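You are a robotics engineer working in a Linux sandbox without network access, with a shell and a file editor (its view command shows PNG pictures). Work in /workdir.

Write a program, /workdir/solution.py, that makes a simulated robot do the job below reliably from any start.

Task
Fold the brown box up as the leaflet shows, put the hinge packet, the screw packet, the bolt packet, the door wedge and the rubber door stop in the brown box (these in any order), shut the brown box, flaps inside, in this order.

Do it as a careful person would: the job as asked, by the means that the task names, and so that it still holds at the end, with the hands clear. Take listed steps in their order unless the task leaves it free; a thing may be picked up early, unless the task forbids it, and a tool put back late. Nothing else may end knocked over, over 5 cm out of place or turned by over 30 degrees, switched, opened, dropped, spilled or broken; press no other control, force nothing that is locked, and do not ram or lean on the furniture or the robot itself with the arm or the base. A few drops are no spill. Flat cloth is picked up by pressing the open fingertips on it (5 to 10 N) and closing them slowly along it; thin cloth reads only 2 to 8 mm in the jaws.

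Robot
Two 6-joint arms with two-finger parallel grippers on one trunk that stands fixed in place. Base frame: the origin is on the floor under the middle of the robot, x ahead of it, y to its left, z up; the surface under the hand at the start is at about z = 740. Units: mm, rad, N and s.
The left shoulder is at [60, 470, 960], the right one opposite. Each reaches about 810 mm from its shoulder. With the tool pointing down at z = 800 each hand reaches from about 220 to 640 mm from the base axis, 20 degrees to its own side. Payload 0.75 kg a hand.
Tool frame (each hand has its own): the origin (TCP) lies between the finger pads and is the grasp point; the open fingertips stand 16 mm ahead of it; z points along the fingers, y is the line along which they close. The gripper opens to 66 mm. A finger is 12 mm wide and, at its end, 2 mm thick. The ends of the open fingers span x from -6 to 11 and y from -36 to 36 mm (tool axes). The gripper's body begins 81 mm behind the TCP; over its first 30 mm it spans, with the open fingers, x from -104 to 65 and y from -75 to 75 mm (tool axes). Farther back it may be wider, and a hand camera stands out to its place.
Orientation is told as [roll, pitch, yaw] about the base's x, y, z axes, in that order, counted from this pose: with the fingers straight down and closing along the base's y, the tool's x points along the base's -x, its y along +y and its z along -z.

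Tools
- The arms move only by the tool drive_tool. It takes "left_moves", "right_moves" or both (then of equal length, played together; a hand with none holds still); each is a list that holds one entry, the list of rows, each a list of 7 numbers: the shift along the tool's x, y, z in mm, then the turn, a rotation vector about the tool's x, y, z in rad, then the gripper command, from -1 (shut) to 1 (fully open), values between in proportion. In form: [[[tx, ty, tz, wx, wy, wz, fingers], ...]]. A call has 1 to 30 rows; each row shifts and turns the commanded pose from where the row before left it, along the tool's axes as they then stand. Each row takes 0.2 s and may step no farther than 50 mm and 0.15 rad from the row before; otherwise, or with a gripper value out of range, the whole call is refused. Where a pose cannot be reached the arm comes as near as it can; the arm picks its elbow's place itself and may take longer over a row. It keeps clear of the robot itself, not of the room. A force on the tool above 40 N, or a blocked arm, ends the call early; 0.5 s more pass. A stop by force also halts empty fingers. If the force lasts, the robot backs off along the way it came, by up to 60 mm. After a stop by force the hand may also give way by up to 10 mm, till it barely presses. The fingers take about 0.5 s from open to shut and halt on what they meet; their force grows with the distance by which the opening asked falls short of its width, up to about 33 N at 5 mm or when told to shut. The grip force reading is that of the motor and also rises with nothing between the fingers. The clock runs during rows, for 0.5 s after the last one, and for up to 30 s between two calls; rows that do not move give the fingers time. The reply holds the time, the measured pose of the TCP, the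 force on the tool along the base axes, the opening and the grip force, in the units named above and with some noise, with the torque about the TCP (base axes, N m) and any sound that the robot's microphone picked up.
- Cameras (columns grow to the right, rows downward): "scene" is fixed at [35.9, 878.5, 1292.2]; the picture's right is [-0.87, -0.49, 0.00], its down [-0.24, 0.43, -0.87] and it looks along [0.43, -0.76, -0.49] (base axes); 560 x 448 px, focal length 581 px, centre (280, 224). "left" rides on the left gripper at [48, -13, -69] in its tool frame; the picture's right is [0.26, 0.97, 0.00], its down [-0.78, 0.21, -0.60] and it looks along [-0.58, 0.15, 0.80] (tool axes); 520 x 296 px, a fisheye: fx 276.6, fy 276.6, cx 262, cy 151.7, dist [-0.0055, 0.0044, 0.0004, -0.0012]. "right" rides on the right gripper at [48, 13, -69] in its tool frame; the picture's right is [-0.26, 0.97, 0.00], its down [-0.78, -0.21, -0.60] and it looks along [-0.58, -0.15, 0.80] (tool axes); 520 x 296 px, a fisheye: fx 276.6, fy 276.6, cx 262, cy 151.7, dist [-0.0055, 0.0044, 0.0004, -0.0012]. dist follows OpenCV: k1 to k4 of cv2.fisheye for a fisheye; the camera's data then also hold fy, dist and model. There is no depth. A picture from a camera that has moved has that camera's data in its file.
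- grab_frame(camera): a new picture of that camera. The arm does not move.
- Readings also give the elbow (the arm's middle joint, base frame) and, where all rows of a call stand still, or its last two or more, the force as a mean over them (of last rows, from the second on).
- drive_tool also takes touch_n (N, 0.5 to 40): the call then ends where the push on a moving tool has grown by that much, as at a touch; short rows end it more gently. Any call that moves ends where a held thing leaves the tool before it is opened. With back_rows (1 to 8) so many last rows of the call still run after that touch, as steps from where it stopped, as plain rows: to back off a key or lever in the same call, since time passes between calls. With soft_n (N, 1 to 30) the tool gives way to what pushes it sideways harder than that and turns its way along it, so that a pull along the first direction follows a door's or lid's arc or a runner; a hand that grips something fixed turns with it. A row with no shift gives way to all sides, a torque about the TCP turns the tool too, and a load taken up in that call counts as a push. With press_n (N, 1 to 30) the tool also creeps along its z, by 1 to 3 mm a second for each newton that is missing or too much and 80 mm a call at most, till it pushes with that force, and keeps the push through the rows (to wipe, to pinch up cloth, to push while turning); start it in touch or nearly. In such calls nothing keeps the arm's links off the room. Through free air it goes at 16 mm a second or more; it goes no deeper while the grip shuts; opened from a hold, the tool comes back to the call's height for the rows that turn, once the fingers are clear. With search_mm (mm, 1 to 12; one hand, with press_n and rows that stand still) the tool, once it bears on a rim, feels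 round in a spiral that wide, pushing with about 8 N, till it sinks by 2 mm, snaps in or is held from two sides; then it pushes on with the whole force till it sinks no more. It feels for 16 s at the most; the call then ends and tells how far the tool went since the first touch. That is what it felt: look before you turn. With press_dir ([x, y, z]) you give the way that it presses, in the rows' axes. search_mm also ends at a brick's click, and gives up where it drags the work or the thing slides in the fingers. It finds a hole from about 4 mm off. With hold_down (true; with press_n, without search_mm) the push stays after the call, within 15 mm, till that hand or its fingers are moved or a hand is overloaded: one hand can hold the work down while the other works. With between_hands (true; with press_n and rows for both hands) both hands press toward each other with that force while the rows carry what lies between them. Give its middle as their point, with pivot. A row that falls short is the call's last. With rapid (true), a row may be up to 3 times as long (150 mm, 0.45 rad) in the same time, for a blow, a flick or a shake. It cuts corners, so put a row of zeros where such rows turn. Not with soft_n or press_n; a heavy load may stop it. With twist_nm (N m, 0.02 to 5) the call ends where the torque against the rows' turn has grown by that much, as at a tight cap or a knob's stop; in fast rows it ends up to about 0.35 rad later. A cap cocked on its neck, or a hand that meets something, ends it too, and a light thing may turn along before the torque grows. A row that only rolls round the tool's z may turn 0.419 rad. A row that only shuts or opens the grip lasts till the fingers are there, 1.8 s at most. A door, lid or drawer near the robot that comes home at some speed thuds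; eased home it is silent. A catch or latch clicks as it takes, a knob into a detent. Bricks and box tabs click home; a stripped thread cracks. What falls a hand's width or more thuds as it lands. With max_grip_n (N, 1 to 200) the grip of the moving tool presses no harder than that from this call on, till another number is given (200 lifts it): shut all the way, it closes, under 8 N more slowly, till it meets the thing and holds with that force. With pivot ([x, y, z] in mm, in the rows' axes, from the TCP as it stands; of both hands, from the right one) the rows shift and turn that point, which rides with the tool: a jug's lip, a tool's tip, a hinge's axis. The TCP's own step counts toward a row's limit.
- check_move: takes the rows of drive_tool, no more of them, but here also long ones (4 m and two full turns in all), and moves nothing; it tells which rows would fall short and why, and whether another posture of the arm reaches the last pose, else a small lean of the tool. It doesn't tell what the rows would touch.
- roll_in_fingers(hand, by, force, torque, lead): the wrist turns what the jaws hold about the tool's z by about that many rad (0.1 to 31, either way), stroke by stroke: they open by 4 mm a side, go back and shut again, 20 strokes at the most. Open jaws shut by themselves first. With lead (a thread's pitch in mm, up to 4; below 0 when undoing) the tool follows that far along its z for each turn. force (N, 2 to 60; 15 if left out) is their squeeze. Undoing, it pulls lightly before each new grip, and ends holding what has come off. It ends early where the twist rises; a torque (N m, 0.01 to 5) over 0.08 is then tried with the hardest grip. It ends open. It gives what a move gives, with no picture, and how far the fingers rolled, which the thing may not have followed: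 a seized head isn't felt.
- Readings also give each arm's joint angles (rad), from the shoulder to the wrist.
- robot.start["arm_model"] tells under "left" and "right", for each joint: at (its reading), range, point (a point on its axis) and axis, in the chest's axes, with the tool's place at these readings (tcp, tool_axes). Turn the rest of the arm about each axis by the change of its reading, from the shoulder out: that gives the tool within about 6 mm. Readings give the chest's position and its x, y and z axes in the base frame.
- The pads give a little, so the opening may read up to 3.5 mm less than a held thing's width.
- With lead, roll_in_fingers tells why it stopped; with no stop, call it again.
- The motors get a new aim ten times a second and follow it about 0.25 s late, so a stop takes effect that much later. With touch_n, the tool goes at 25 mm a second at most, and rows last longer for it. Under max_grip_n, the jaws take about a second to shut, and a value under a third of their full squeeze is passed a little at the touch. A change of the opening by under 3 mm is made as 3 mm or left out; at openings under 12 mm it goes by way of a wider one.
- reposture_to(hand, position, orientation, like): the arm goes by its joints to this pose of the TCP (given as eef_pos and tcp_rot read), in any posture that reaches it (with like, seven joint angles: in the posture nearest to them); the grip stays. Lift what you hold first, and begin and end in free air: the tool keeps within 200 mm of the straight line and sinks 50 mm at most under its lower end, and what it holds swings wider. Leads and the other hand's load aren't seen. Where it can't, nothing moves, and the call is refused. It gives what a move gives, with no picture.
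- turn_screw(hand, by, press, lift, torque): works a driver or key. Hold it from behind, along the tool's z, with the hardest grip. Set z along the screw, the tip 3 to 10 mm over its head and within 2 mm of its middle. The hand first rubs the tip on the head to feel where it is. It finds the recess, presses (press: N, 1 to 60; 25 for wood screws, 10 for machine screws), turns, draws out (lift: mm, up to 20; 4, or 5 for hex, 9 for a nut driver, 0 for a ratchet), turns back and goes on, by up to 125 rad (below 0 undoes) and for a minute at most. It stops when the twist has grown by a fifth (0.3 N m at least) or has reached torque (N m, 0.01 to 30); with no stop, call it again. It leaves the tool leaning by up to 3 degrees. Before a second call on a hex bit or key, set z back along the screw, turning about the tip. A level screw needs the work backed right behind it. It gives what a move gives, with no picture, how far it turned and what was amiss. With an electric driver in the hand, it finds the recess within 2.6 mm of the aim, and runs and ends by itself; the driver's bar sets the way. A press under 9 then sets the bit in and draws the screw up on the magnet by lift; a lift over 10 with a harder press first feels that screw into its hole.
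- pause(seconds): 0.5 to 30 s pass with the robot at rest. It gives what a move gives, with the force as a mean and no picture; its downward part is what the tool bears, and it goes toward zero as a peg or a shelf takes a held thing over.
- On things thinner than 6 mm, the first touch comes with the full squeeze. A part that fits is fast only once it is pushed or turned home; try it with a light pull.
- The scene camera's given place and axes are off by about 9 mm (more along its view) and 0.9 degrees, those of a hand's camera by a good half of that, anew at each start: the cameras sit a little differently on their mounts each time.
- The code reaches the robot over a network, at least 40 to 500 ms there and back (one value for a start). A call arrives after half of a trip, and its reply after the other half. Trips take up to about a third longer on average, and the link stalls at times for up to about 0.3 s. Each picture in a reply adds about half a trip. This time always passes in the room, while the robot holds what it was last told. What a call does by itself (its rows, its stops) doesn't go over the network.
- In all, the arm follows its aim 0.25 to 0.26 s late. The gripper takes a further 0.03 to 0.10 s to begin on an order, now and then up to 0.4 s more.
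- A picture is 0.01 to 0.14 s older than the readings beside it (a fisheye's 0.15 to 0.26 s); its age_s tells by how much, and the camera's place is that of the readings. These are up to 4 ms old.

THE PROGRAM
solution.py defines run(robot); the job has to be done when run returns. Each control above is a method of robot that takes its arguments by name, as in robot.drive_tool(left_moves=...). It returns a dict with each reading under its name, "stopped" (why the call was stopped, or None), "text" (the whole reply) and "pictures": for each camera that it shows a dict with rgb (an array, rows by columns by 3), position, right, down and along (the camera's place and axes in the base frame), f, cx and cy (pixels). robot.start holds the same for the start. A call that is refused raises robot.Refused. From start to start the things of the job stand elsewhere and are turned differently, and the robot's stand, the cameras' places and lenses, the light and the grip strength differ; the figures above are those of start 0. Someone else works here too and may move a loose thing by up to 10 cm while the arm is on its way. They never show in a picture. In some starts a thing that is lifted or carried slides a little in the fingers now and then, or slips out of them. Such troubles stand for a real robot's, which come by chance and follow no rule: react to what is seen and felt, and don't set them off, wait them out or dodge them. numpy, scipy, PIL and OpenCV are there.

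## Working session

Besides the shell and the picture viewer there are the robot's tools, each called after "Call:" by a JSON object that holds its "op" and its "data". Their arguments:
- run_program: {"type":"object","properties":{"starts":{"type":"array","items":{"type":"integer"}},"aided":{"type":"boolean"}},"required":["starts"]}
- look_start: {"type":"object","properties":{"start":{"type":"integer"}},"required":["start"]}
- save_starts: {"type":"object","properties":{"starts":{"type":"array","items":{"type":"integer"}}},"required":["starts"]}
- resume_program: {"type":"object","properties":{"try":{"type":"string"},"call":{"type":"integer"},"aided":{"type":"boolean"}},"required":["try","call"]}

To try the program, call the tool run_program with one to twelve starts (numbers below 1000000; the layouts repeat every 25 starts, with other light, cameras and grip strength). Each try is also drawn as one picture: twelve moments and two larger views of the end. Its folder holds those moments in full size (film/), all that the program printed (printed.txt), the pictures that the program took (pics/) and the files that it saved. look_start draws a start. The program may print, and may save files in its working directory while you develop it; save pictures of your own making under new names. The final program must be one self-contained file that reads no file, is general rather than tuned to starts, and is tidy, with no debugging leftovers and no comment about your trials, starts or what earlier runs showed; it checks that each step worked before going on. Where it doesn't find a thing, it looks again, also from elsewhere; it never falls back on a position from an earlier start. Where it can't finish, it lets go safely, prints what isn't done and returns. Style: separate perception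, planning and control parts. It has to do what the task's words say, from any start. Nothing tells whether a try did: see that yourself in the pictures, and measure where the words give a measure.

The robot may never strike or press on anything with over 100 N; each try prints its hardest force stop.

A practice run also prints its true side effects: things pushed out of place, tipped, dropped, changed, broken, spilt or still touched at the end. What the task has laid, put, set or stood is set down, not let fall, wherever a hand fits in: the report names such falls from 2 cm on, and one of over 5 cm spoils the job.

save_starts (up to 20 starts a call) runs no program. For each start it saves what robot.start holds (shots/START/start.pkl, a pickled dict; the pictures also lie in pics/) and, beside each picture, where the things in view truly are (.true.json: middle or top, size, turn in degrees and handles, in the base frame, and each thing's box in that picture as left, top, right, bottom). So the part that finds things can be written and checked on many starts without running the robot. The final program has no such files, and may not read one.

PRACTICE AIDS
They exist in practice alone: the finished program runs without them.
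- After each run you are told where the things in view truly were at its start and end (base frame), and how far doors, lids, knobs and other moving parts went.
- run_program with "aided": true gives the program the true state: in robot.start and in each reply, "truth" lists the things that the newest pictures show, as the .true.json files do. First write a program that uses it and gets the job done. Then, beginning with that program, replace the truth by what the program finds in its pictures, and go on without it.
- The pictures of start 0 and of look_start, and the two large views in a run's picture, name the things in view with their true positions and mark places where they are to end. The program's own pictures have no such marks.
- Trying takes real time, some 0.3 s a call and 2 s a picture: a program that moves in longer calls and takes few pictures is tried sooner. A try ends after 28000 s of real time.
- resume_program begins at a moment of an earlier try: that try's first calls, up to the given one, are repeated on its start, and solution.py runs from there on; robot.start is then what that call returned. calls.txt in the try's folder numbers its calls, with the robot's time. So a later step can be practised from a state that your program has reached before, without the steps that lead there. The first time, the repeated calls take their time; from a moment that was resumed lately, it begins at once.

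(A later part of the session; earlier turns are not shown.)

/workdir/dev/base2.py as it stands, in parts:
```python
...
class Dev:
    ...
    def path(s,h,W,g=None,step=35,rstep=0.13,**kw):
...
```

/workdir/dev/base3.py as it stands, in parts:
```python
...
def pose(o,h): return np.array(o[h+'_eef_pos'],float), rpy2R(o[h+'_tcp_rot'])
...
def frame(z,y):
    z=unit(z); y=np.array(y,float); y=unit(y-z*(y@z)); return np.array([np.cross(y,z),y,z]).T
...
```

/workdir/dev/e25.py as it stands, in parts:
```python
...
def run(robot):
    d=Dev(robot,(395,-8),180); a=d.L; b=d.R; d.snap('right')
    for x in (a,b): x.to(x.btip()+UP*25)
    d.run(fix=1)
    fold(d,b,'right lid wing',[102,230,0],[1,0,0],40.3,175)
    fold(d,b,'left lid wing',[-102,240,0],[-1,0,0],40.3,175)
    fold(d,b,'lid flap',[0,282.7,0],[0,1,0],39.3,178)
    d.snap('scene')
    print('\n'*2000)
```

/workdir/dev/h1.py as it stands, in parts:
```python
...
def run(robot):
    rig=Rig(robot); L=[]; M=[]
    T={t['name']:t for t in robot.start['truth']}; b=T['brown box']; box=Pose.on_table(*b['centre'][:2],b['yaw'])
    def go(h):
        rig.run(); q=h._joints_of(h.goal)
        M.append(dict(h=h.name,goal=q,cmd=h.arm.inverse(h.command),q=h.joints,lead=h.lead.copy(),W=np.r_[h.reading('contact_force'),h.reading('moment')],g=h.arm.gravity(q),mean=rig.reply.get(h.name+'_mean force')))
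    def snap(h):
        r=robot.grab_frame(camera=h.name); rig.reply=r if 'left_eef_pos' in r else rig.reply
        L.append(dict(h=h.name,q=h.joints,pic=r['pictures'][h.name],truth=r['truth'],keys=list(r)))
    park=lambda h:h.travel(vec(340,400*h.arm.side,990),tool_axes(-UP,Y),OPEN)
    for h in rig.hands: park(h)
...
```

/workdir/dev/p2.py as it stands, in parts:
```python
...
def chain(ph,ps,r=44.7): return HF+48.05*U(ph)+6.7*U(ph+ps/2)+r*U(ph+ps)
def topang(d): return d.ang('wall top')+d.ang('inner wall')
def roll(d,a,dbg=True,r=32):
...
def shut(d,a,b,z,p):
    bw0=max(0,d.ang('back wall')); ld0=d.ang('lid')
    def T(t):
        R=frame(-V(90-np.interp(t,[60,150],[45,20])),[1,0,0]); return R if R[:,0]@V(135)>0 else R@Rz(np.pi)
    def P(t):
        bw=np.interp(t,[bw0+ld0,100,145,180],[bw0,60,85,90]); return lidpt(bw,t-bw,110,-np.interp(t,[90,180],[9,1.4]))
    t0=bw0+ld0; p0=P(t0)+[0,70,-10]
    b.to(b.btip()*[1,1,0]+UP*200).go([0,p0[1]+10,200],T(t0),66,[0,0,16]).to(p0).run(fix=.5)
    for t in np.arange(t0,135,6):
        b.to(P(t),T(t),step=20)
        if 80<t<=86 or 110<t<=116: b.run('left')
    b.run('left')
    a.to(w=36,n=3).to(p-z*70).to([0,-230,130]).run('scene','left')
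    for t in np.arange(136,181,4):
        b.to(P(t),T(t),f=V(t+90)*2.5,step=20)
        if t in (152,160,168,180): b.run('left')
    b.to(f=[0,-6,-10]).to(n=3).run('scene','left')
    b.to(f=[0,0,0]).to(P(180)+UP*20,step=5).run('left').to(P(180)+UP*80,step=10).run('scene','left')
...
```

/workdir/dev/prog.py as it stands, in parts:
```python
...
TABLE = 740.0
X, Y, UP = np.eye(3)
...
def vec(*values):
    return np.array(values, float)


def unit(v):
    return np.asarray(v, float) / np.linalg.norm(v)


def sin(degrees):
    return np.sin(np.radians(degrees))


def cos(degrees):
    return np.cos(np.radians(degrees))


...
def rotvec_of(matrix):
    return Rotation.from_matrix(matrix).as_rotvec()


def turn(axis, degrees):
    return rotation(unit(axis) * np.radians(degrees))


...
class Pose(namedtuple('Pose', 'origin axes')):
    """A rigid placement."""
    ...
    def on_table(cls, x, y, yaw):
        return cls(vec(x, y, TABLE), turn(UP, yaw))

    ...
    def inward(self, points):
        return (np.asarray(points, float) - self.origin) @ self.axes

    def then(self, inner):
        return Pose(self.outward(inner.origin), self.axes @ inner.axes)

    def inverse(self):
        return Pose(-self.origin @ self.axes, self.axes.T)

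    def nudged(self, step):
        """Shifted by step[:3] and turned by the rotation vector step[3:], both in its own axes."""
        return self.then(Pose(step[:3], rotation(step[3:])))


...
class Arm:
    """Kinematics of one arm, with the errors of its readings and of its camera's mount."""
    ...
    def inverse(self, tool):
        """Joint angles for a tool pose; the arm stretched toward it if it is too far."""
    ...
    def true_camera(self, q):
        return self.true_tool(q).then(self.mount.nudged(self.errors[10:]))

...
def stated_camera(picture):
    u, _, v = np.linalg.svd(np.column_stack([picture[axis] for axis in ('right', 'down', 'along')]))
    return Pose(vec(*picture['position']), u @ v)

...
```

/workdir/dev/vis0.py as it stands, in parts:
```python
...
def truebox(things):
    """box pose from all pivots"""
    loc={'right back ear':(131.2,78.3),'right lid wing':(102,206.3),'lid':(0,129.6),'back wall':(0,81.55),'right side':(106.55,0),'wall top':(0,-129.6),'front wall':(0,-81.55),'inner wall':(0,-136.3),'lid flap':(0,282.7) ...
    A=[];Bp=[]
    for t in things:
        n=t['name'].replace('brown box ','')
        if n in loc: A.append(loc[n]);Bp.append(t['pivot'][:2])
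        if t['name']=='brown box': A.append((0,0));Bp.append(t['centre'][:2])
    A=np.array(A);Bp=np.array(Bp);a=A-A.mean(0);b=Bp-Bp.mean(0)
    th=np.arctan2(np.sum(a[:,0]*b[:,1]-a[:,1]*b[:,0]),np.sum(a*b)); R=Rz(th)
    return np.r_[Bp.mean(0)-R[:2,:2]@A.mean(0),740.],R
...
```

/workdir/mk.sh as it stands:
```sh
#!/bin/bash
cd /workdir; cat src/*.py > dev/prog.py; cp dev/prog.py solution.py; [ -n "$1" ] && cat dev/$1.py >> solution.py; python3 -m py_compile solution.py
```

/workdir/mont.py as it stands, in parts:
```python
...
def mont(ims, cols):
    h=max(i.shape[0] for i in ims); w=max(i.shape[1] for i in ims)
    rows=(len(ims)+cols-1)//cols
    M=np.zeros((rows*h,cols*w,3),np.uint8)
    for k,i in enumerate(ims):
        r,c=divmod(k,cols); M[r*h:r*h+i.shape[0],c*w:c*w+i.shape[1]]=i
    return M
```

View /workdir/v/a.png

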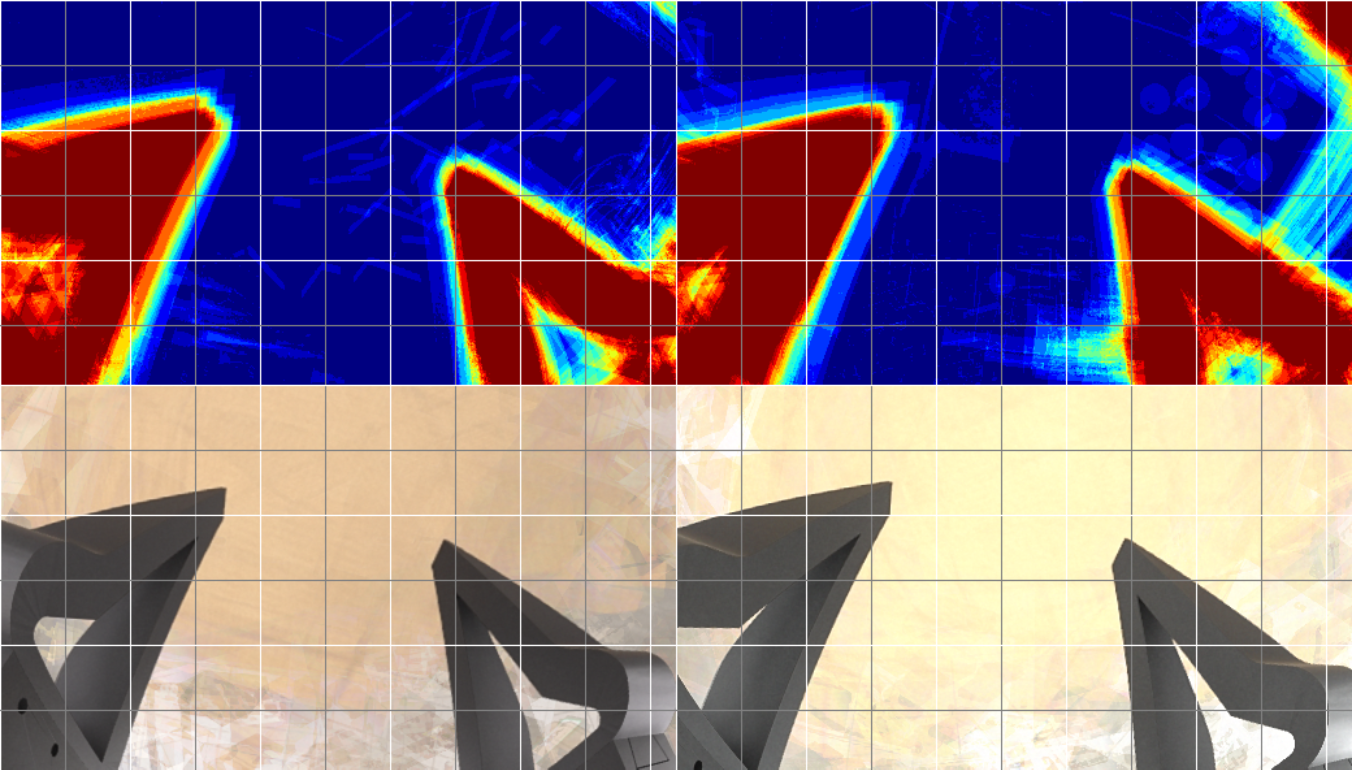

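```bash
cd /workdir; cat > src/c_model.py <<'E'

# The box frame has its origin on the table under the middle of the base, y toward the lid, z up.
CARD = 1.4                      # half the card's thickness; the hinges lie at this height
SIDE_X, END_Y, EAR_Y, WALL = 106.55, 81.55, 78.2, 48.05
WING_X, LID = 102.0, 153.15
Panel = namedtuple('Panel', 'parent hinge outward outline')


def sided(kind, sign):
    return ('right ' if sign > 0 else 'left ') + kind


def _panels():
    """The flat blank: each panel's parent, hinge, direction away from the hinge and convex outline."""
    def band(y0, half0, y1, half1):
        return [(-half0, y0), (half0, y0), (half1, y1), (-half1, y1)]

    panels = {
        'base': (None, (0, 0), (0, 1), band(-END_Y, SIDE_X, END_Y, SIDE_X)),
        'front wall': ('base', (0, -END_Y), (0, -1), band(-END_Y, 108, -129.6, 108)),
        'wall top': ('front wall', (0, -129.6), (0, -1), band(-129.6, 105, -136.3, 105)),
        'inner wall': ('wall top', (0, -136.3), (0, -1), band(-136.3, 104.6, -181, 102)),
        'back wall': ('base', (0, END_Y), (0, 1), band(END_Y, 108, 129.6, 108)),
        'lid': ('back wall', (0, 129.6), (0, 1), band(129.6, 103.2, 282.7, 103.2)),
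        'lid flap': ('lid', (0, 282.7), (0, 1), band(282.7, 97, 322, 86)),
    }
    for s in (1, -1):
        side = sided('side', s)
        for name, parent, hinge, outward, outline in (
                ('side', 'base', (SIDE_X, 0), (1, 0), [(SIDE_X, -EAR_Y), (154.8, -EAR_Y), (154.8, EAR_Y), (SIDE_X, EAR_Y)]),
                ('front ear', side, (132, -EAR_Y), (0, -1),
                 [(110.6, -EAR_Y), (153.3, -EAR_Y), (153.3, -117), (143.8, -137), (110.6, -137)]),
                ('back ear', side, (132, EAR_Y), (0, 1),
                 [(110.6, EAR_Y), (153.3, EAR_Y), (153.3, 112.3), (143.2, 132.4), (110.6, 132.4)]),
                ('lid wing', 'lid', (WING_X, 206), (1, 0),
                 [(WING_X, 135.2), (112, 137.5), (122, 146), (132, 160), (142.3, 179.2), (142.3, 259.8), (WING_X, 275.2)]),
                ('tab', 'inner wall', (60, -181), (0, -1), [(43, -181), (77, -181), (77, -184.2), (43, -184.2)])):
            panels[sided(name, s)] = (parent, (s * hinge[0], hinge[1]), (s * outward[0], outward[1]),
                                      [(s * x, y) for x, y in outline])
    return {name: Panel(parent, vec(*hinge, 0), vec(*outward, 0), np.c_[outline, np.zeros(len(outline))])
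            for name, (parent, hinge, outward, outline) in panels.items()}


PANELS = _panels()
NAMES = list(PANELS)


def _outline_edges(panel):
    """Each edge of a panel as (start, end, outward normal)."""
    for a, b in zip(panel.outline, np.roll(panel.outline, -1, 0)):
        normal = unit(np.cross(b - a, UP))
        yield a, b, normal * np.sign(normal @ (a - panel.outline.mean(0)))


def _panel_planes():
    """Each panel as nine half-spaces n . p <= d; the first two are its faces."""
    planes = []
    for panel in PANELS.values():
        own = [np.r_[UP, CARD], np.r_[-UP, CARD]] + [np.r_[n, n @ a] for a, _, n in _outline_edges(panel)]
        planes.append(own + [own[-1]] * (9 - len(own)))
    return np.array(planes)


def _edge_samples(spacing=5.0):
    """Points along the edges of both faces of every panel: panel index, point, tangent, lies on a crease."""
    samples = []
    for index, panel in enumerate(PANELS.values()):
        for a, b, normal in _outline_edges(panel):
            length = np.linalg.norm(b - a) - 4
            crease = panel.parent and normal @ panel.outward < -0.999 and NAMES[index][-3:] not in ('top', 'tab', 'ear')
            count = int(length / spacing) if length > spacing else 0
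            for along in 2 + (np.arange(count) + 0.5) / max(count, 1) * length:
                samples += [(index, a + unit(b - a) * along + UP * z, unit(b - a), bool(crease)) for z in (CARD, -CARD)]
    return [np.array(column) for column in zip(*samples)]


PLANES = _panel_planes()
EDGE_PANEL, EDGE_POINT, EDGE_TANGENT, EDGE_CREASE = _edge_samples()


def family(names):
    """The named panels and all that hang on them."""
    found = set(names)
    for name, panel in PANELS.items():
        if panel.parent in found:
            found.add(name)
    return found


class Shape:
    """The panels in the box frame for given hinge angles."""

    def __init__(self, angles):
        self.places = {'base': Pose(UP * CARD, np.eye(3))}
        for name, panel in list(PANELS.items())[1:]:
            self.places[name] = self.places[panel.parent]
            if angles.get(name, 0):
                fold = turn(vec(panel.outward[1], -panel.outward[0], 0), angles[name])
                self.places[name] = self.places[name].then(Pose(panel.hinge - fold @ panel.hinge, fold))
        self.origins, self.axes = (np.array(column) for column in zip(*self.places.values()))

    def edge_points(self, chosen):
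        panels = EDGE_PANEL[chosen]
        return np.einsum('nij,nj->ni', self.axes[panels], EDGE_POINT[chosen]) + self.origins[panels]

    def edge_tangents(self, chosen):
        return np.einsum('nij,nj->ni', self.axes[EDGE_PANEL[chosen]], EDGE_TANGENT[chosen])

    def trace(self, eye, points):
        """What the rays from the eye through the points meet first: panel index or -1, distance, normal.

        Cut edges that do not face upward look dark and count as nothing.
        """
        rays = (points - eye) / np.linalg.norm(points - eye, axis=1, keepdims=True)
        normals = np.einsum('kij,kpj->kpi', self.axes, PLANES[..., :3])
        room = PLANES[..., 3] + np.einsum('kpi,ki->kp', normals, self.origins - eye)
        rate = (rays @ normals.reshape(-1, 3).T).reshape(len(rays), *room.shape)
        reach = room / np.where(np.abs(rate) < 1e-9, 1e-9, rate)
        entries = np.where(rate < 0, reach, -np.inf)
        face, entry = entries.argmax(2), entries.max(2)
        normal = normals[np.arange(len(NAMES)), face]
        met = (entry > 0) & (entry < np.where(rate >= 0, reach, np.inf).min(2)) & ((face < 2) | (normal[..., 2] > 0.3))
        entry = np.where(met, entry, np.inf)
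        ray, first = np.arange(len(rays)), entry.argmin(1)
        return np.where(met.any(1), first, -1), entry[ray, first], normal[ray, first]


Box = namedtuple('Box', 'pose angles')

E
cat > src/d_vision.py <<'E'

# ======================================================================================
# Perception
# ======================================================================================

def stated_camera(picture):
    u, _, v = np.linalg.svd(np.column_stack([picture[axis] for axis in ('right', 'down', 'along')]))
    return Pose(vec(*picture['position']), u @ v)


def sample(image, pixels):
    return map_coordinates(image, [pixels[..., 1], pixels[..., 0]], order=1, mode='nearest')


def ramp(value, low, high):
    return np.clip((value - low) / (high - low), 0, 1)


class View:
    """One picture of a hand camera, taken with the fingers open, and where it was taken from."""

    FINGERS = ([(0, 92), (166, 68), (178, 100), (108, 296), (0, 296)],
               [(345, 116), (329, 140), (355, 296), (520, 296), (520, 205), (470, 198)])

    def __init__(self, picture, arm):
        self.arm, self.lens = arm, picture
        self.joints = arm.inverse(stated_camera(picture).then(arm.mount.inverse()))
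        self.camera = arm.true_camera(self.joints)
        self.rgb = cv2.GaussianBlur(picture['rgb'].astype(np.float32), (0, 0), 0.7)
        self.grey = self.rgb.mean(2)
        hidden = np.zeros(self.grey.shape, np.uint8)
        for finger in self.FINGERS:
            cv2.fillPoly(hidden, [np.int32(finger)], 1)
        hidden = cv2.dilate(hidden[:, ::arm.side].copy(), np.ones((17, 17)))
        self.clear = np.pad(1.0 - hidden[4:-4, 4:-4], 4)
        warmth = self.rgb[..., 0] - self.rgb[..., 2]
        level = np.median(self.grey[warmth >= np.percentile(warmth, 92)])
        self.brightness = self.grey / level
        self.warmth = warmth / level
        self.chroma = warmth / (self.grey + 0.35 * level)
        self.light = np.log(self.brightness + 0.05)

    def project(self, points):
        """Pixels of points given in the camera's frame."""
        radius = np.hypot(points[..., 0], points[..., 1]) + 1e-9
        angle = np.arctan2(radius, points[..., 2])
        bent = angle * np.polyval([*self.lens['dist'][::-1], 1], angle ** 2)
        return points[..., :2] * (self.lens['f'] * bent / radius)[..., None] + (self.lens['cx'], self.lens['cy'])

    def pixels(self, points):
        return self.project(self.camera.inward(points))

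    def on_plane(self, pixels, height):
        """Where the rays of these pixels meet a level plane."""
        flat = (np.asarray(pixels, float) - (self.lens['cx'], self.lens['cy'])) / self.lens['f']
        bent = np.linalg.norm(flat, axis=-1, keepdims=True) + 1e-9
        angle = bent / np.polyval([*self.lens['dist'][::-1], 1], bent ** 2)
        rays = np.concatenate([flat / bent * np.sin(angle), np.cos(angle)], -1) @ self.camera.axes.T
        return self.camera.origin + rays * (height - self.camera.origin[2]) / np.minimum(rays[..., 2:], -1e-3)


class Edges:
    """The edges of the box that a view should show: outlines, edges between two faces, and creases."""

    OUTLINE, BETWEEN, CREASE = range(3)

    def __init__(self, view, box, panels=NAMES, in_picture=True):
        self.view, shape = view, Shape(box.angles)
        eye = box.pose.inward(view.camera.origin)
        chosen = np.flatnonzero(np.isin(EDGE_PANEL, [NAMES.index(name) for name in panels]))
        if in_picture:
            chosen = chosen[sample(view.clear, view.pixels(box.pose.outward(shape.edge_points(chosen)))) > 0.5]
        points, own = shape.edge_points(chosen), EDGE_PANEL[chosen]
        depth = np.linalg.norm(points - eye, axis=1)
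        across = np.cross(shape.edge_tangents(chosen), points - eye)
        across *= (depth / view.lens['f'] / (np.linalg.norm(across, axis=1) + 1e-9))[:, None]
        far_a, near_a, near_b, far_b = (shape.trace(eye, points + across * px) for px in (-3, -0.4, 0.4, 3))
        seen = (np.minimum(near_a[1], near_b[1]) > depth - 3) & ((near_a[0] == own) | (near_b[0] == own))
        card = np.array([hit[0] >= 0 for hit in (far_a, near_a, near_b, far_b)])
        outline = (card[0] == card[1]) & (card[2] == card[3]) & (card[1] != card[2])

        def unlike(a, b):
            with np.errstate(invalid='ignore'):
                return (np.sum(a[2] * b[2], 1) < 0.9) | ((a[0] != b[0]) & (np.abs(a[1] - b[1]) > 8))

        between = card.all(0) & unlike(near_a, near_b) & unlike(far_a, far_b)
        crease = card.all(0) & EDGE_CREASE[chosen] & ~unlike(far_a, far_b) & (far_a[2][:, 2] > 0.95) \
            & (EDGE_POINT[chosen, 2] > 0)
        keep = seen & (outline | between | crease)
        self.chosen = chosen[keep]
        self.kind = np.select([outline, between], [self.OUTLINE, self.BETWEEN], self.CREASE)[keep]
        self.points = points[keep]
        self.across = (across * np.where(card[1], 1, -1)[:, None])[keep]        # one pixel long, off the card
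        self.scale = view.lens['f'] / depth[keep]                               # pixels per mm

    def in_picture(self, box):
        """Pixels of the edge points and the unit normals there."""
        points = Shape(box.angles).edge_points(self.chosen)
        at, beside, ahead = (self.view.pixels(box.pose.outward(points + shift)) for shift in
                             (0, self.across, Shape(box.angles).edge_tangents(self.chosen)))
        normals = (ahead - at)[:, ::-1] * (1, -1)
        normals *= (np.sign(np.sum(normals * (beside - at), 1)) / (np.linalg.norm(normals, axis=1) + 1e-9))[:, None]
        return at, normals

    def strength(self, at, normals, offsets):
        """How much each place along each normal looks like its kind of edge; 1 is a clear edge."""
        view, result = self.view, np.zeros((len(at), len(offsets)))
        for kind in np.unique(self.kind):
            mine = self.kind == kind

            def read(image, shift):
                return sample(image, at[mine, None] + normals[mine, None] * (offsets + shift)[..., None])

            if kind == self.OUTLINE:
                value = (read(view.warmth, -1) - read(view.warmth, 1)) / 0.12 \
                    * ramp(read(view.chroma, -2) - read(view.chroma, 2), 0.04, 0.12) * ramp(read(view.brightness, 3), 0.2, 0.3)
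            elif kind == self.BETWEEN:
                value = np.abs(read(view.light, -1) - read(view.light, 1)) / 0.12 \
                    * ramp(np.minimum(read(view.chroma, -2.5), read(view.chroma, 2.5)), 0.12, 0.2)
            else:
                mm = self.scale[mine, None]
                value = (np.minimum(read(view.light, -4 * mm), read(view.light, 4 * mm))
                         - (read(view.light, -mm) + read(view.light, mm)) / 2) / 0.04
            result[mine] = value * (read(view.clear, 0) > 0.5)
        return result

    def match(self, box, window):
        """The best edge near each point: its pixel, the normal and a weight."""
        at, normals = self.in_picture(box)
        offsets = np.linspace(-window, window, 2 * int(min(window * 4, 24)) + 1)
        strength = self.strength(at, normals, offsets)
        best = (np.maximum(strength, 0) * (1 - 0.3 * (offsets / window) ** 2)).argmax(1)
        weight = ramp(strength[np.arange(len(at)), best], 0.3, 0.9) * (np.abs(offsets[best]) < window)
        weight *= vec(1, 0.5, 0.4 * (window < 5))[self.kind]
        return at + normals * offsets[best, None], normals, weight

    def support(self, box, window=1.5):
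        """For each point, how clearly the picture has an edge there (0 to 1)."""
        at, normals = self.in_picture(box)
        return ramp(self.strength(at, normals, np.linspace(-window, window, 5)).max(1), 0.3, 0.9)


Fit = namedtuple('Fit', 'box covariance support count')


def refine(view, box, hinges=(), spread=(20, 20, 2, 0.005, 0.005, 0.1), windows=(8, 5, 3, 2), panels=NAMES):
    """Fit the box's pose and some hinge angles to the edges near the given guess.

    `spread` is how far the pose may be off: shifts and turns in the box's own axes.
    """
    spread = np.r_[spread, [8.0] * len(hinges)]
    x = np.zeros(len(spread))

    def moved(x):
        return Box(box.pose.nudged(x[:6]), {**box.angles, **{h: box.angles.get(h, 0) + d for h, d in zip(hinges, x[6:])}})

    information = np.diag(spread ** -2.0)
    for window in windows:
        edges = Edges(view, moved(x), panels)
        if len(edges.chosen) < 12:
            return Fit(box, np.diag(spread ** 2), 0.0, 0)
        found, normals, weight = edges.match(moved(x), window)

        def misses(x):
            trial = moved(x)
            return np.sum((view.pixels(trial.pose.outward(Shape(trial.angles).edge_points(edges.chosen))) - found) * normals, 1)

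        miss = misses(x)
        steps = np.r_[[0.05] * 3, [2e-4] * 3, [0.05] * len(hinges)]
        slope = np.column_stack([(misses(x + step) - miss) / step.sum() for step in np.diag(steps)])
        change = np.zeros(len(x))
        for tolerance in np.geomspace(window, max(0.5, window / 6), 6):
            trust = weight / (1 + ((miss + slope @ change) / tolerance) ** 2) / max(1.0, window / 3) ** 2
            information = slope.T @ (slope * trust[:, None]) + np.diag(spread ** -2.0)
            change = -np.linalg.solve(information, slope.T @ (trust * miss) + x / spread ** 2)
        x += change
    support = edges.support(moved(x))[edges.kind == Edges.OUTLINE]
    return Fit(moved(x), np.linalg.inv(information), support.sum() / max(1, len(support)), support.sum())


def search(view, box, shift, yaws, step, panels=NAMES, best=1):
    """Guesses from sliding and turning the box over the table till its outline lies on the card's."""
    edges = Edges(view, box, panels, in_picture=shift < 30)
    outline = np.flatnonzero(edges.kind == Edges.OUTLINE)
    outline = outline[::max(1, len(outline) // 110)]
    margin = (edges.across * edges.scale[:, None])[outline] * step * 0.7
    probes = np.stack([edges.points[outline] - margin, edges.points[outline] + margin])
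    grid = np.arange(-(shift // step), shift // step + 1) * step
    shifts = np.array([(x, y, 0) for x in grid for y in grid])
    guesses = []
    for yaw in yaws:
        axes = turn(UP, yaw) @ box.pose.axes
        pixels = view.pixels((probes @ axes.T + box.pose.origin)[None] + shifts[:, None, None])
        column, row = np.moveaxis(np.clip(pixels.round().astype(int), 0, np.array(view.grey.shape[::-1]) - 1), -1, 0)
        chroma, clear = view.chroma[row, column], view.clear[row, column].min(1)
        scores = np.sum((ramp(chroma[:, 0] - chroma[:, 1], 0.03, 0.12) - 0.35) * clear, 1)
        guesses.append((scores.max(), Box(Pose(box.pose.origin + shifts[scores.argmax()], axes), box.angles)))
    return [guess for _, guess in sorted(guesses, key=lambda pair: -pair[0])[:best]]


def find_flat_blank(view):
    """The flat blank anywhere before the robot, seen from an arm that is not calibrated yet."""
    middle = vec(0, 70, 0)
    fits = []
    for heading in range(0, 360, 20):
        axes = turn(UP, heading)
        start = Box(Pose(vec(410, 0, TABLE) - axes @ middle, axes), {})
        for guess in search(view, start, 220, (-7, 0, 7), 14):
            fits.append(refine(view, guess, spread=(30, 30, 15, 0.06, 0.06, 0.2), windows=(24, 16, 10)))
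    fits = sorted(fits, key=lambda fit: -fit.count)[:4]
    fits = [refine(view, fit.box, spread=(30, 30, 15, 0.06, 0.06, 0.2), windows=(10, 6, 4, 2)) for fit in fits]
    return max(fits, key=lambda fit: fit.count * fit.support)

E
./mk.sh; cat > dev/dbg.py <<'E'
from prog import *
import prog,pickle,glob,sys,time
sys.path.insert(0,'/workdir'); from mont import mont
np.set_printoptions(precision=2,suppress=True,linewidth=200)
def draw(view,box,txt='',sc=1.):
    im=view.lens['rgb'][:,:,::-1].copy(); im=cv2.resize(im,None,fx=sc,fy=sc,interpolation=cv2.INTER_CUBIC)
    if box is not None:
        e=Edges(view,box)
        if len(e.chosen):
            at,n=e.in_picture(box); s=e.support(box)
            for p,k,v in zip(at,e.kind,s): cv2.circle(im,tuple(np.round(((p+.5)*sc-.5)*16).astype(int)),16,[(0,255,0),(255,255,0),(255,0,0)][k] if v>.5 else (0,0,255),-1,cv2.LINE_AA,4)
    cv2.putText(im,txt,(5,int(285*sc)),0,.5,(0,255,255),1,cv2.LINE_AA); return im
def show(ims,cols=3): cv2.imwrite('/workdir/v/a.png',mont(ims,cols))
def truebox(things):
    A=[];B=[];ang={}
    for t in things:
        n=t['name'].replace('brown box ','')
        if t['name']=='brown box': A.append((0,0));B.append(t['centre'][:2]); yaw=t['yaw']
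        if n in PANELS and 'now' in t: ang[n]=t['now']
    for t in things:
        n=t['name'].replace('brown box ','')
        if n in ang and 'ear' not in n:
            p=PANELS[n]; ch=[];k=p.parent
            while k!='base': ch.append(k); k=PANELS[k].parent
            if all(k in ang for k in ch): A.append(Shape(ang).places[p.parent].outward(p.hinge)[:2]); B.append(t['pivot'][:2])
    if not A: return None,ang
    A=np.array(A,float);B=np.array(B,float);a=A-A.mean(0);b=B-B.mean(0)
    th=np.degrees(np.arctan2(np.sum(a[:,0]*b[:,1]-a[:,1]*b[:,0]),np.sum(a*b))) if len(A)>2 else (yaw if 'yaw' in dir() else None)
    if th is None: return None,ang
    return Pose.on_table(*(B.mean(0)-turn(UP,th)[:2,:2]@A.mean(0)),th),ang
E
cat > dev/b2.py <<'E'
from dbg import *
ims=[]
for r in sorted(glob.glob('/workdir/runs/051*')):
    L,M,T,mt=pickle.load(open(r+'/log.pkl','rb')); tb,_=truebox({t['name']:t for t in T+sum([l.get('truth',[]) for l in L[:10]],[])}.values())
    for h in ('left','right'):
        arm=Arm(h); arm.mount=Pose(*mt[h]); l=[l for l in L if l['h']==h][0]
        t=time.time(); v=View(l['pic'],arm); f=find_flat_blank(v); d=tb.inverse().then(f.box.pose)
        print(r[-7:],h,d.origin,np.degrees(rotvec_of(d.axes)),round(f.support,2),round(f.count),round(time.time()-t,1)); ims.append(draw(v,f.box,r[-7:]))
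show(ims[:9])
E
cd dev; python3 b2.py
```

```text
start12 left [-3.47  8.58  5.16] [-0.95  1.6   0.3 ] 0.98 160 11.2
start12 right [-19.39  10.95  -6.21] [1.91 2.01 1.34] 0.99 177 9.8
start16 left [-26.43 -20.56   2.23] [-3.56  3.79  2.96] 0.99 192 9.6
start16 right [-2.29 15.06  1.22] [ 2.66 -0.81  2.52] 0.99 157 9.2
start21 left [-13.09   2.01  -0.65] [-1.8   0.31 -1.65] 0.99 132 9.3
start21 right [-13.8   29.72  10.08] [ 3.58  0.79 -0.56] 0.99 118 8.7
_start5 left [-17.55 -28.91  11.62] [-3.64  2.1  -0.57] 0.98 150 9.2
_start5 right [ 18.01 -10.27  11.65] [-3.25 -2.49  0.39] 0.99 189 8.8
_start7 left [-7.79 12.82  1.07] [-0.17  0.61 -1.6 ] 1.0 113 10.1
_start7 right [ -3.7  -24.63   2.38] [-2.41  0.33  1.47] 0.99 115 9.0
```

View /workdir/v/a.png

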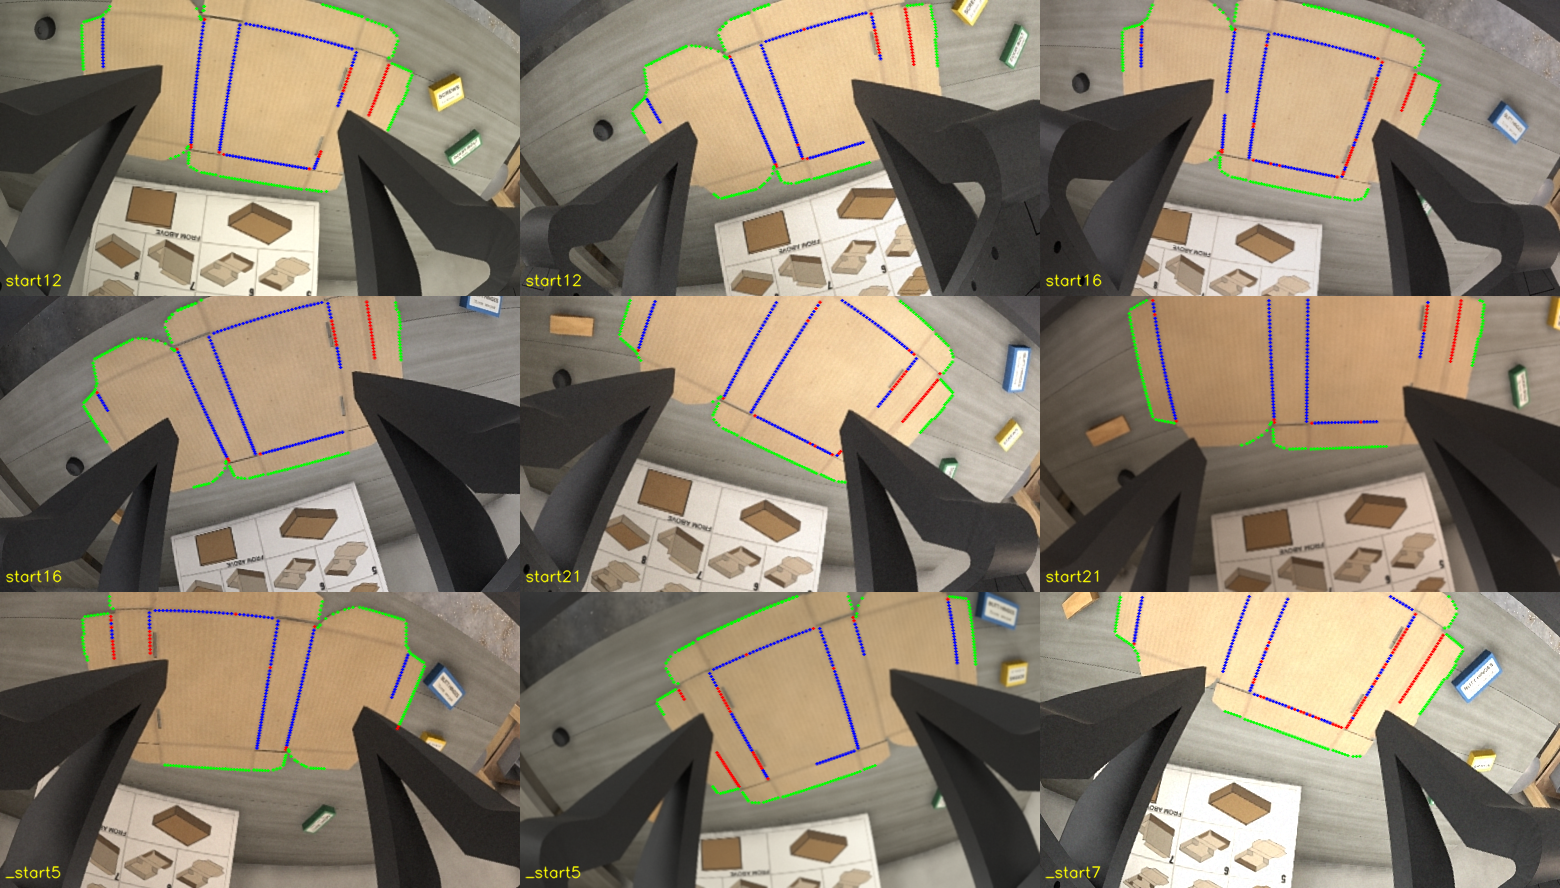

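```bash
cd /workdir; ls; ls src dev; cat mk.sh; cat src/a_head.py
```

```text
__pycache__
dev
mk.sh
mont.py
pics
pp.sh
pq.sh
pr.sh
ps.sh
runs
shots
show.py
solution.py
src
start0
v
dev:
a1.py
a2.py
a3.py
a4.py
a5.py
a6.py
a7.py
a8.py
b1.py
b2.py
base0.py
base1.py
base2.py
base3.py
dbg.py
e1.py
e10.py
e11.py
e12.py
e13.py
e14.py
e15.py
e16.py
e17.py
e18.py
e19.py
e2.py
e20.py
e21.py
e22.py
e23.py
e24.py
e25.py
e26.py
e27.py
e28.py
e29.py
e3.py
e4.py
e5.py
e6.py
e7.py
e8.py
e9.py
fits.pkl
h1.py
kin.py
lay.pkl
lay.py
outl.py
p2.py
prim.py
prog.py
tex.png
vis0.py

src:
a_head.py
c_model.py
d_vision.py
f_control.py
#!/bin/bash
cd /workdir; cat src/*.py > dev/prog.py; cp dev/prog.py solution.py; [ -n "$1" ] && cat dev/$1.py >> solution.py; python3 -m py_compile solution.py
"""Fold the cardboard box as its leaflet shows, pack the five door fittings and shut it.

The file has five parts: models (arm, box, fittings), perception, planning, control and the job.
Lengths are in mm, forces in N, hinge angles in degrees and joint angles in rad.
"""
import re
from collections import namedtuple

import cv2
import numpy as np
from scipy.ndimage import map_coordinates
from scipy.optimize import least_squares, minimize
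from scipy.spatial.transform import Rotation

# ======================================================================================
# Models
# ======================================================================================

TABLE = 740.0
X, Y, UP = np.eye(3)


class Trouble(Exception):
    """A step did not go as planned."""


def vec(*values):
    return np.array(values, float)


def unit(v):
    return np.asarray(v, float) / np.linalg.norm(v)


def sin(degrees):
    return np.sin(np.radians(degrees))


def cos(degrees):
    return np.cos(np.radians(degrees))


def wrap(degrees):
    return (degrees + 180) % 360 - 180


def rotation(rotvec):
    return cv2.Rodrigues(np.array(rotvec, float))[0]


def rotvec_of(matrix):
    return Rotation.from_matrix(matrix).as_rotvec()


def turn(axis, degrees):
    return rotation(unit(axis) * np.radians(degrees))


def tool_axes(along, closing):
    """Axes of a tool whose fingers point along one direction and close nearest to another."""
    z = unit(along)
    y = unit(closing - z * np.dot(closing, z))
    return np.column_stack([np.cross(y, z), y, z])


def rolled(axes):
    """The same grasp with the hand rolled by half a turn."""
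    return axes * [-1, -1, 1]


class Pose(namedtuple('Pose', 'origin axes')):
    """A rigid placement."""

    @classmethod
    def on_table(cls, x, y, yaw):
        return cls(vec(x, y, TABLE), turn(UP, yaw))

    @property
    def yaw(self):
        return np.degrees(np.arctan2(self.axes[1, 0], self.axes[0, 0]))

    def outward(self, points):
        return np.asarray(points, float) @ self.axes.T + self.origin

    def inward(self, points):
        return (np.asarray(points, float) - self.origin) @ self.axes

    def then(self, inner):
        return Pose(self.outward(inner.origin), self.axes @ inner.axes)

    def inverse(self):
        return Pose(-self.origin @ self.axes, self.axes.T)

    def nudged(self, step):
        """Shifted by step[:3] and turned by the rotation vector step[3:], both in its own axes."""
        return self.then(Pose(step[:3], rotation(step[3:])))


BASE = Pose(np.zeros(3), np.eye(3))
TIP = vec(0, 0, 16)             # the middle between the fingertips, in the tool frame
OPEN = 66.0


def _about_y(angle):
    c, s = np.cos(angle), np.sin(angle)
    return np.array([[c, 0, s], [0, 1, 0], [-s, 0, c]])


def _about_z(angle):
    c, s = np.cos(angle), np.sin(angle)
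    return np.array([[c, -s, 0], [s, c, 0], [0, 0, 1]])


class Arm:
    """Kinematics of one arm, with the errors of its readings and of its camera's mount."""

    UPPER, FOREARM, HAND = vec(59.55, 0, 300), 300.0, 199.8
    LOWEST = vec(-3.054, -1.815, 0.035, -3.054, -1.8326, -3.054)
    HIGHEST = vec(3.054, 1.2217, 3.1067, 3.054, 2.199, 3.054)

    def __init__(self, name):
        self.side = 1 if name == 'left' else -1
        self.shoulder = vec(60, 470 * self.side, 960)
        self.mount = None
        self.errors = np.zeros(16)      # 6 joint offsets, 4 sags under gravity, 6 of the mount

    def chain(self, q):
        """The tool's pose, and a point on each joint's axis with its direction."""
        s = -self.side
        waist = _about_z(s * q[0])
        upper = waist @ _about_y(q[1])
        fore = upper @ _about_y(q[2])
        roll = fore @ _about_z(s * q[3])
        bend = roll @ _about_y(q[4])
        tool = bend @ _about_z(s * q[5])
        elbow = self.shoulder + upper @ self.UPPER
        wrist = elbow + fore[:, 2] * self.FOREARM
        points = np.array([self.shoulder, self.shoulder, elbow, wrist, wrist, wrist])
        axes = np.array([s * waist[:, 2], waist[:, 1], upper[:, 1], s * fore[:, 2], roll[:, 1], s * bend[:, 2]])
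        return Pose(wrist + tool[:, 2] * self.HAND, tool), points, axes

    def forward(self, q):
        return self.chain(q)[0]

    def jacobian(self, q):
        tool, points, axes = self.chain(q)
        return np.vstack([np.cross(axes, tool.origin - points).T, axes.T])

    def stretch(self, tool):
        """Distance from the shoulder to the wrist."""
        return np.linalg.norm(tool.origin - tool.axes[:, 2] * self.HAND - self.shoulder)

    def inverse(self, tool):
        """Joint angles for a tool pose; the arm stretched toward it if it is too far."""
        s = -self.side
        wrist = tool.origin - tool.axes[:, 2] * self.HAND - self.shoulder
        upper, crank = np.linalg.norm(self.UPPER), np.arctan2(self.UPPER[0], self.UPPER[2])
        elbow = np.arccos(np.clip((wrist @ wrist - upper ** 2 - self.FOREARM ** 2) / (2 * upper * self.FOREARM), -1, 1))
        waist = np.arctan2(wrist[1], wrist[0])
        lift = (np.arctan2(np.hypot(*wrist[:2]), wrist[2]) - crank
                - np.arctan2(self.FOREARM * np.sin(elbow), upper + self.FOREARM * np.cos(elbow)))
        m = (_about_z(waist) @ _about_y(lift + elbow + crank)).T @ tool.axes
        return vec(s * waist, lift, elbow + crank, s * np.arctan2(m[1, 2], m[0, 2]),
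                   np.arccos(np.clip(m[2, 2], -1, 1)), s * np.arctan2(m[2, 1], -m[2, 0]))

    def gravity(self, q):
        """Rough torques (N m) of the arm's own weight."""
        tool, points, axes = self.chain(q)
        shoulder, elbow, wrist = points[1:4]
        torque = np.zeros(6)
        for kg, centre, last in ((1.0, 0.3 * shoulder + 0.7 * elbow, 2), (0.8, (elbow + wrist) / 2, 3),
                                 (0.9, wrist + 80 * tool.axes[:, 2], 6)):
            lever = centre - points[:last]
            torque[:last] += 0.00981 * kg * (lever[:, 0] * axes[:last, 1] - lever[:, 1] * axes[:last, 0])
        return torque

    def misreading(self, q):
        """How far the true joint angles lie from the ones read."""
        return self.errors[:6] + np.r_[0, self.errors[6:10], 0] * self.gravity(q)

    def true_tool(self, q):
        return self.forward(q + self.misreading(q))

    def true_camera(self, q):
        return self.true_tool(q).then(self.mount.nudged(self.errors[10:]))

    def joints_for(self, tool):
        """The readings at which the tool truly has this pose."""
        q = self.inverse(tool)
        return q - self.misreading(q - self.errors[:6])
```

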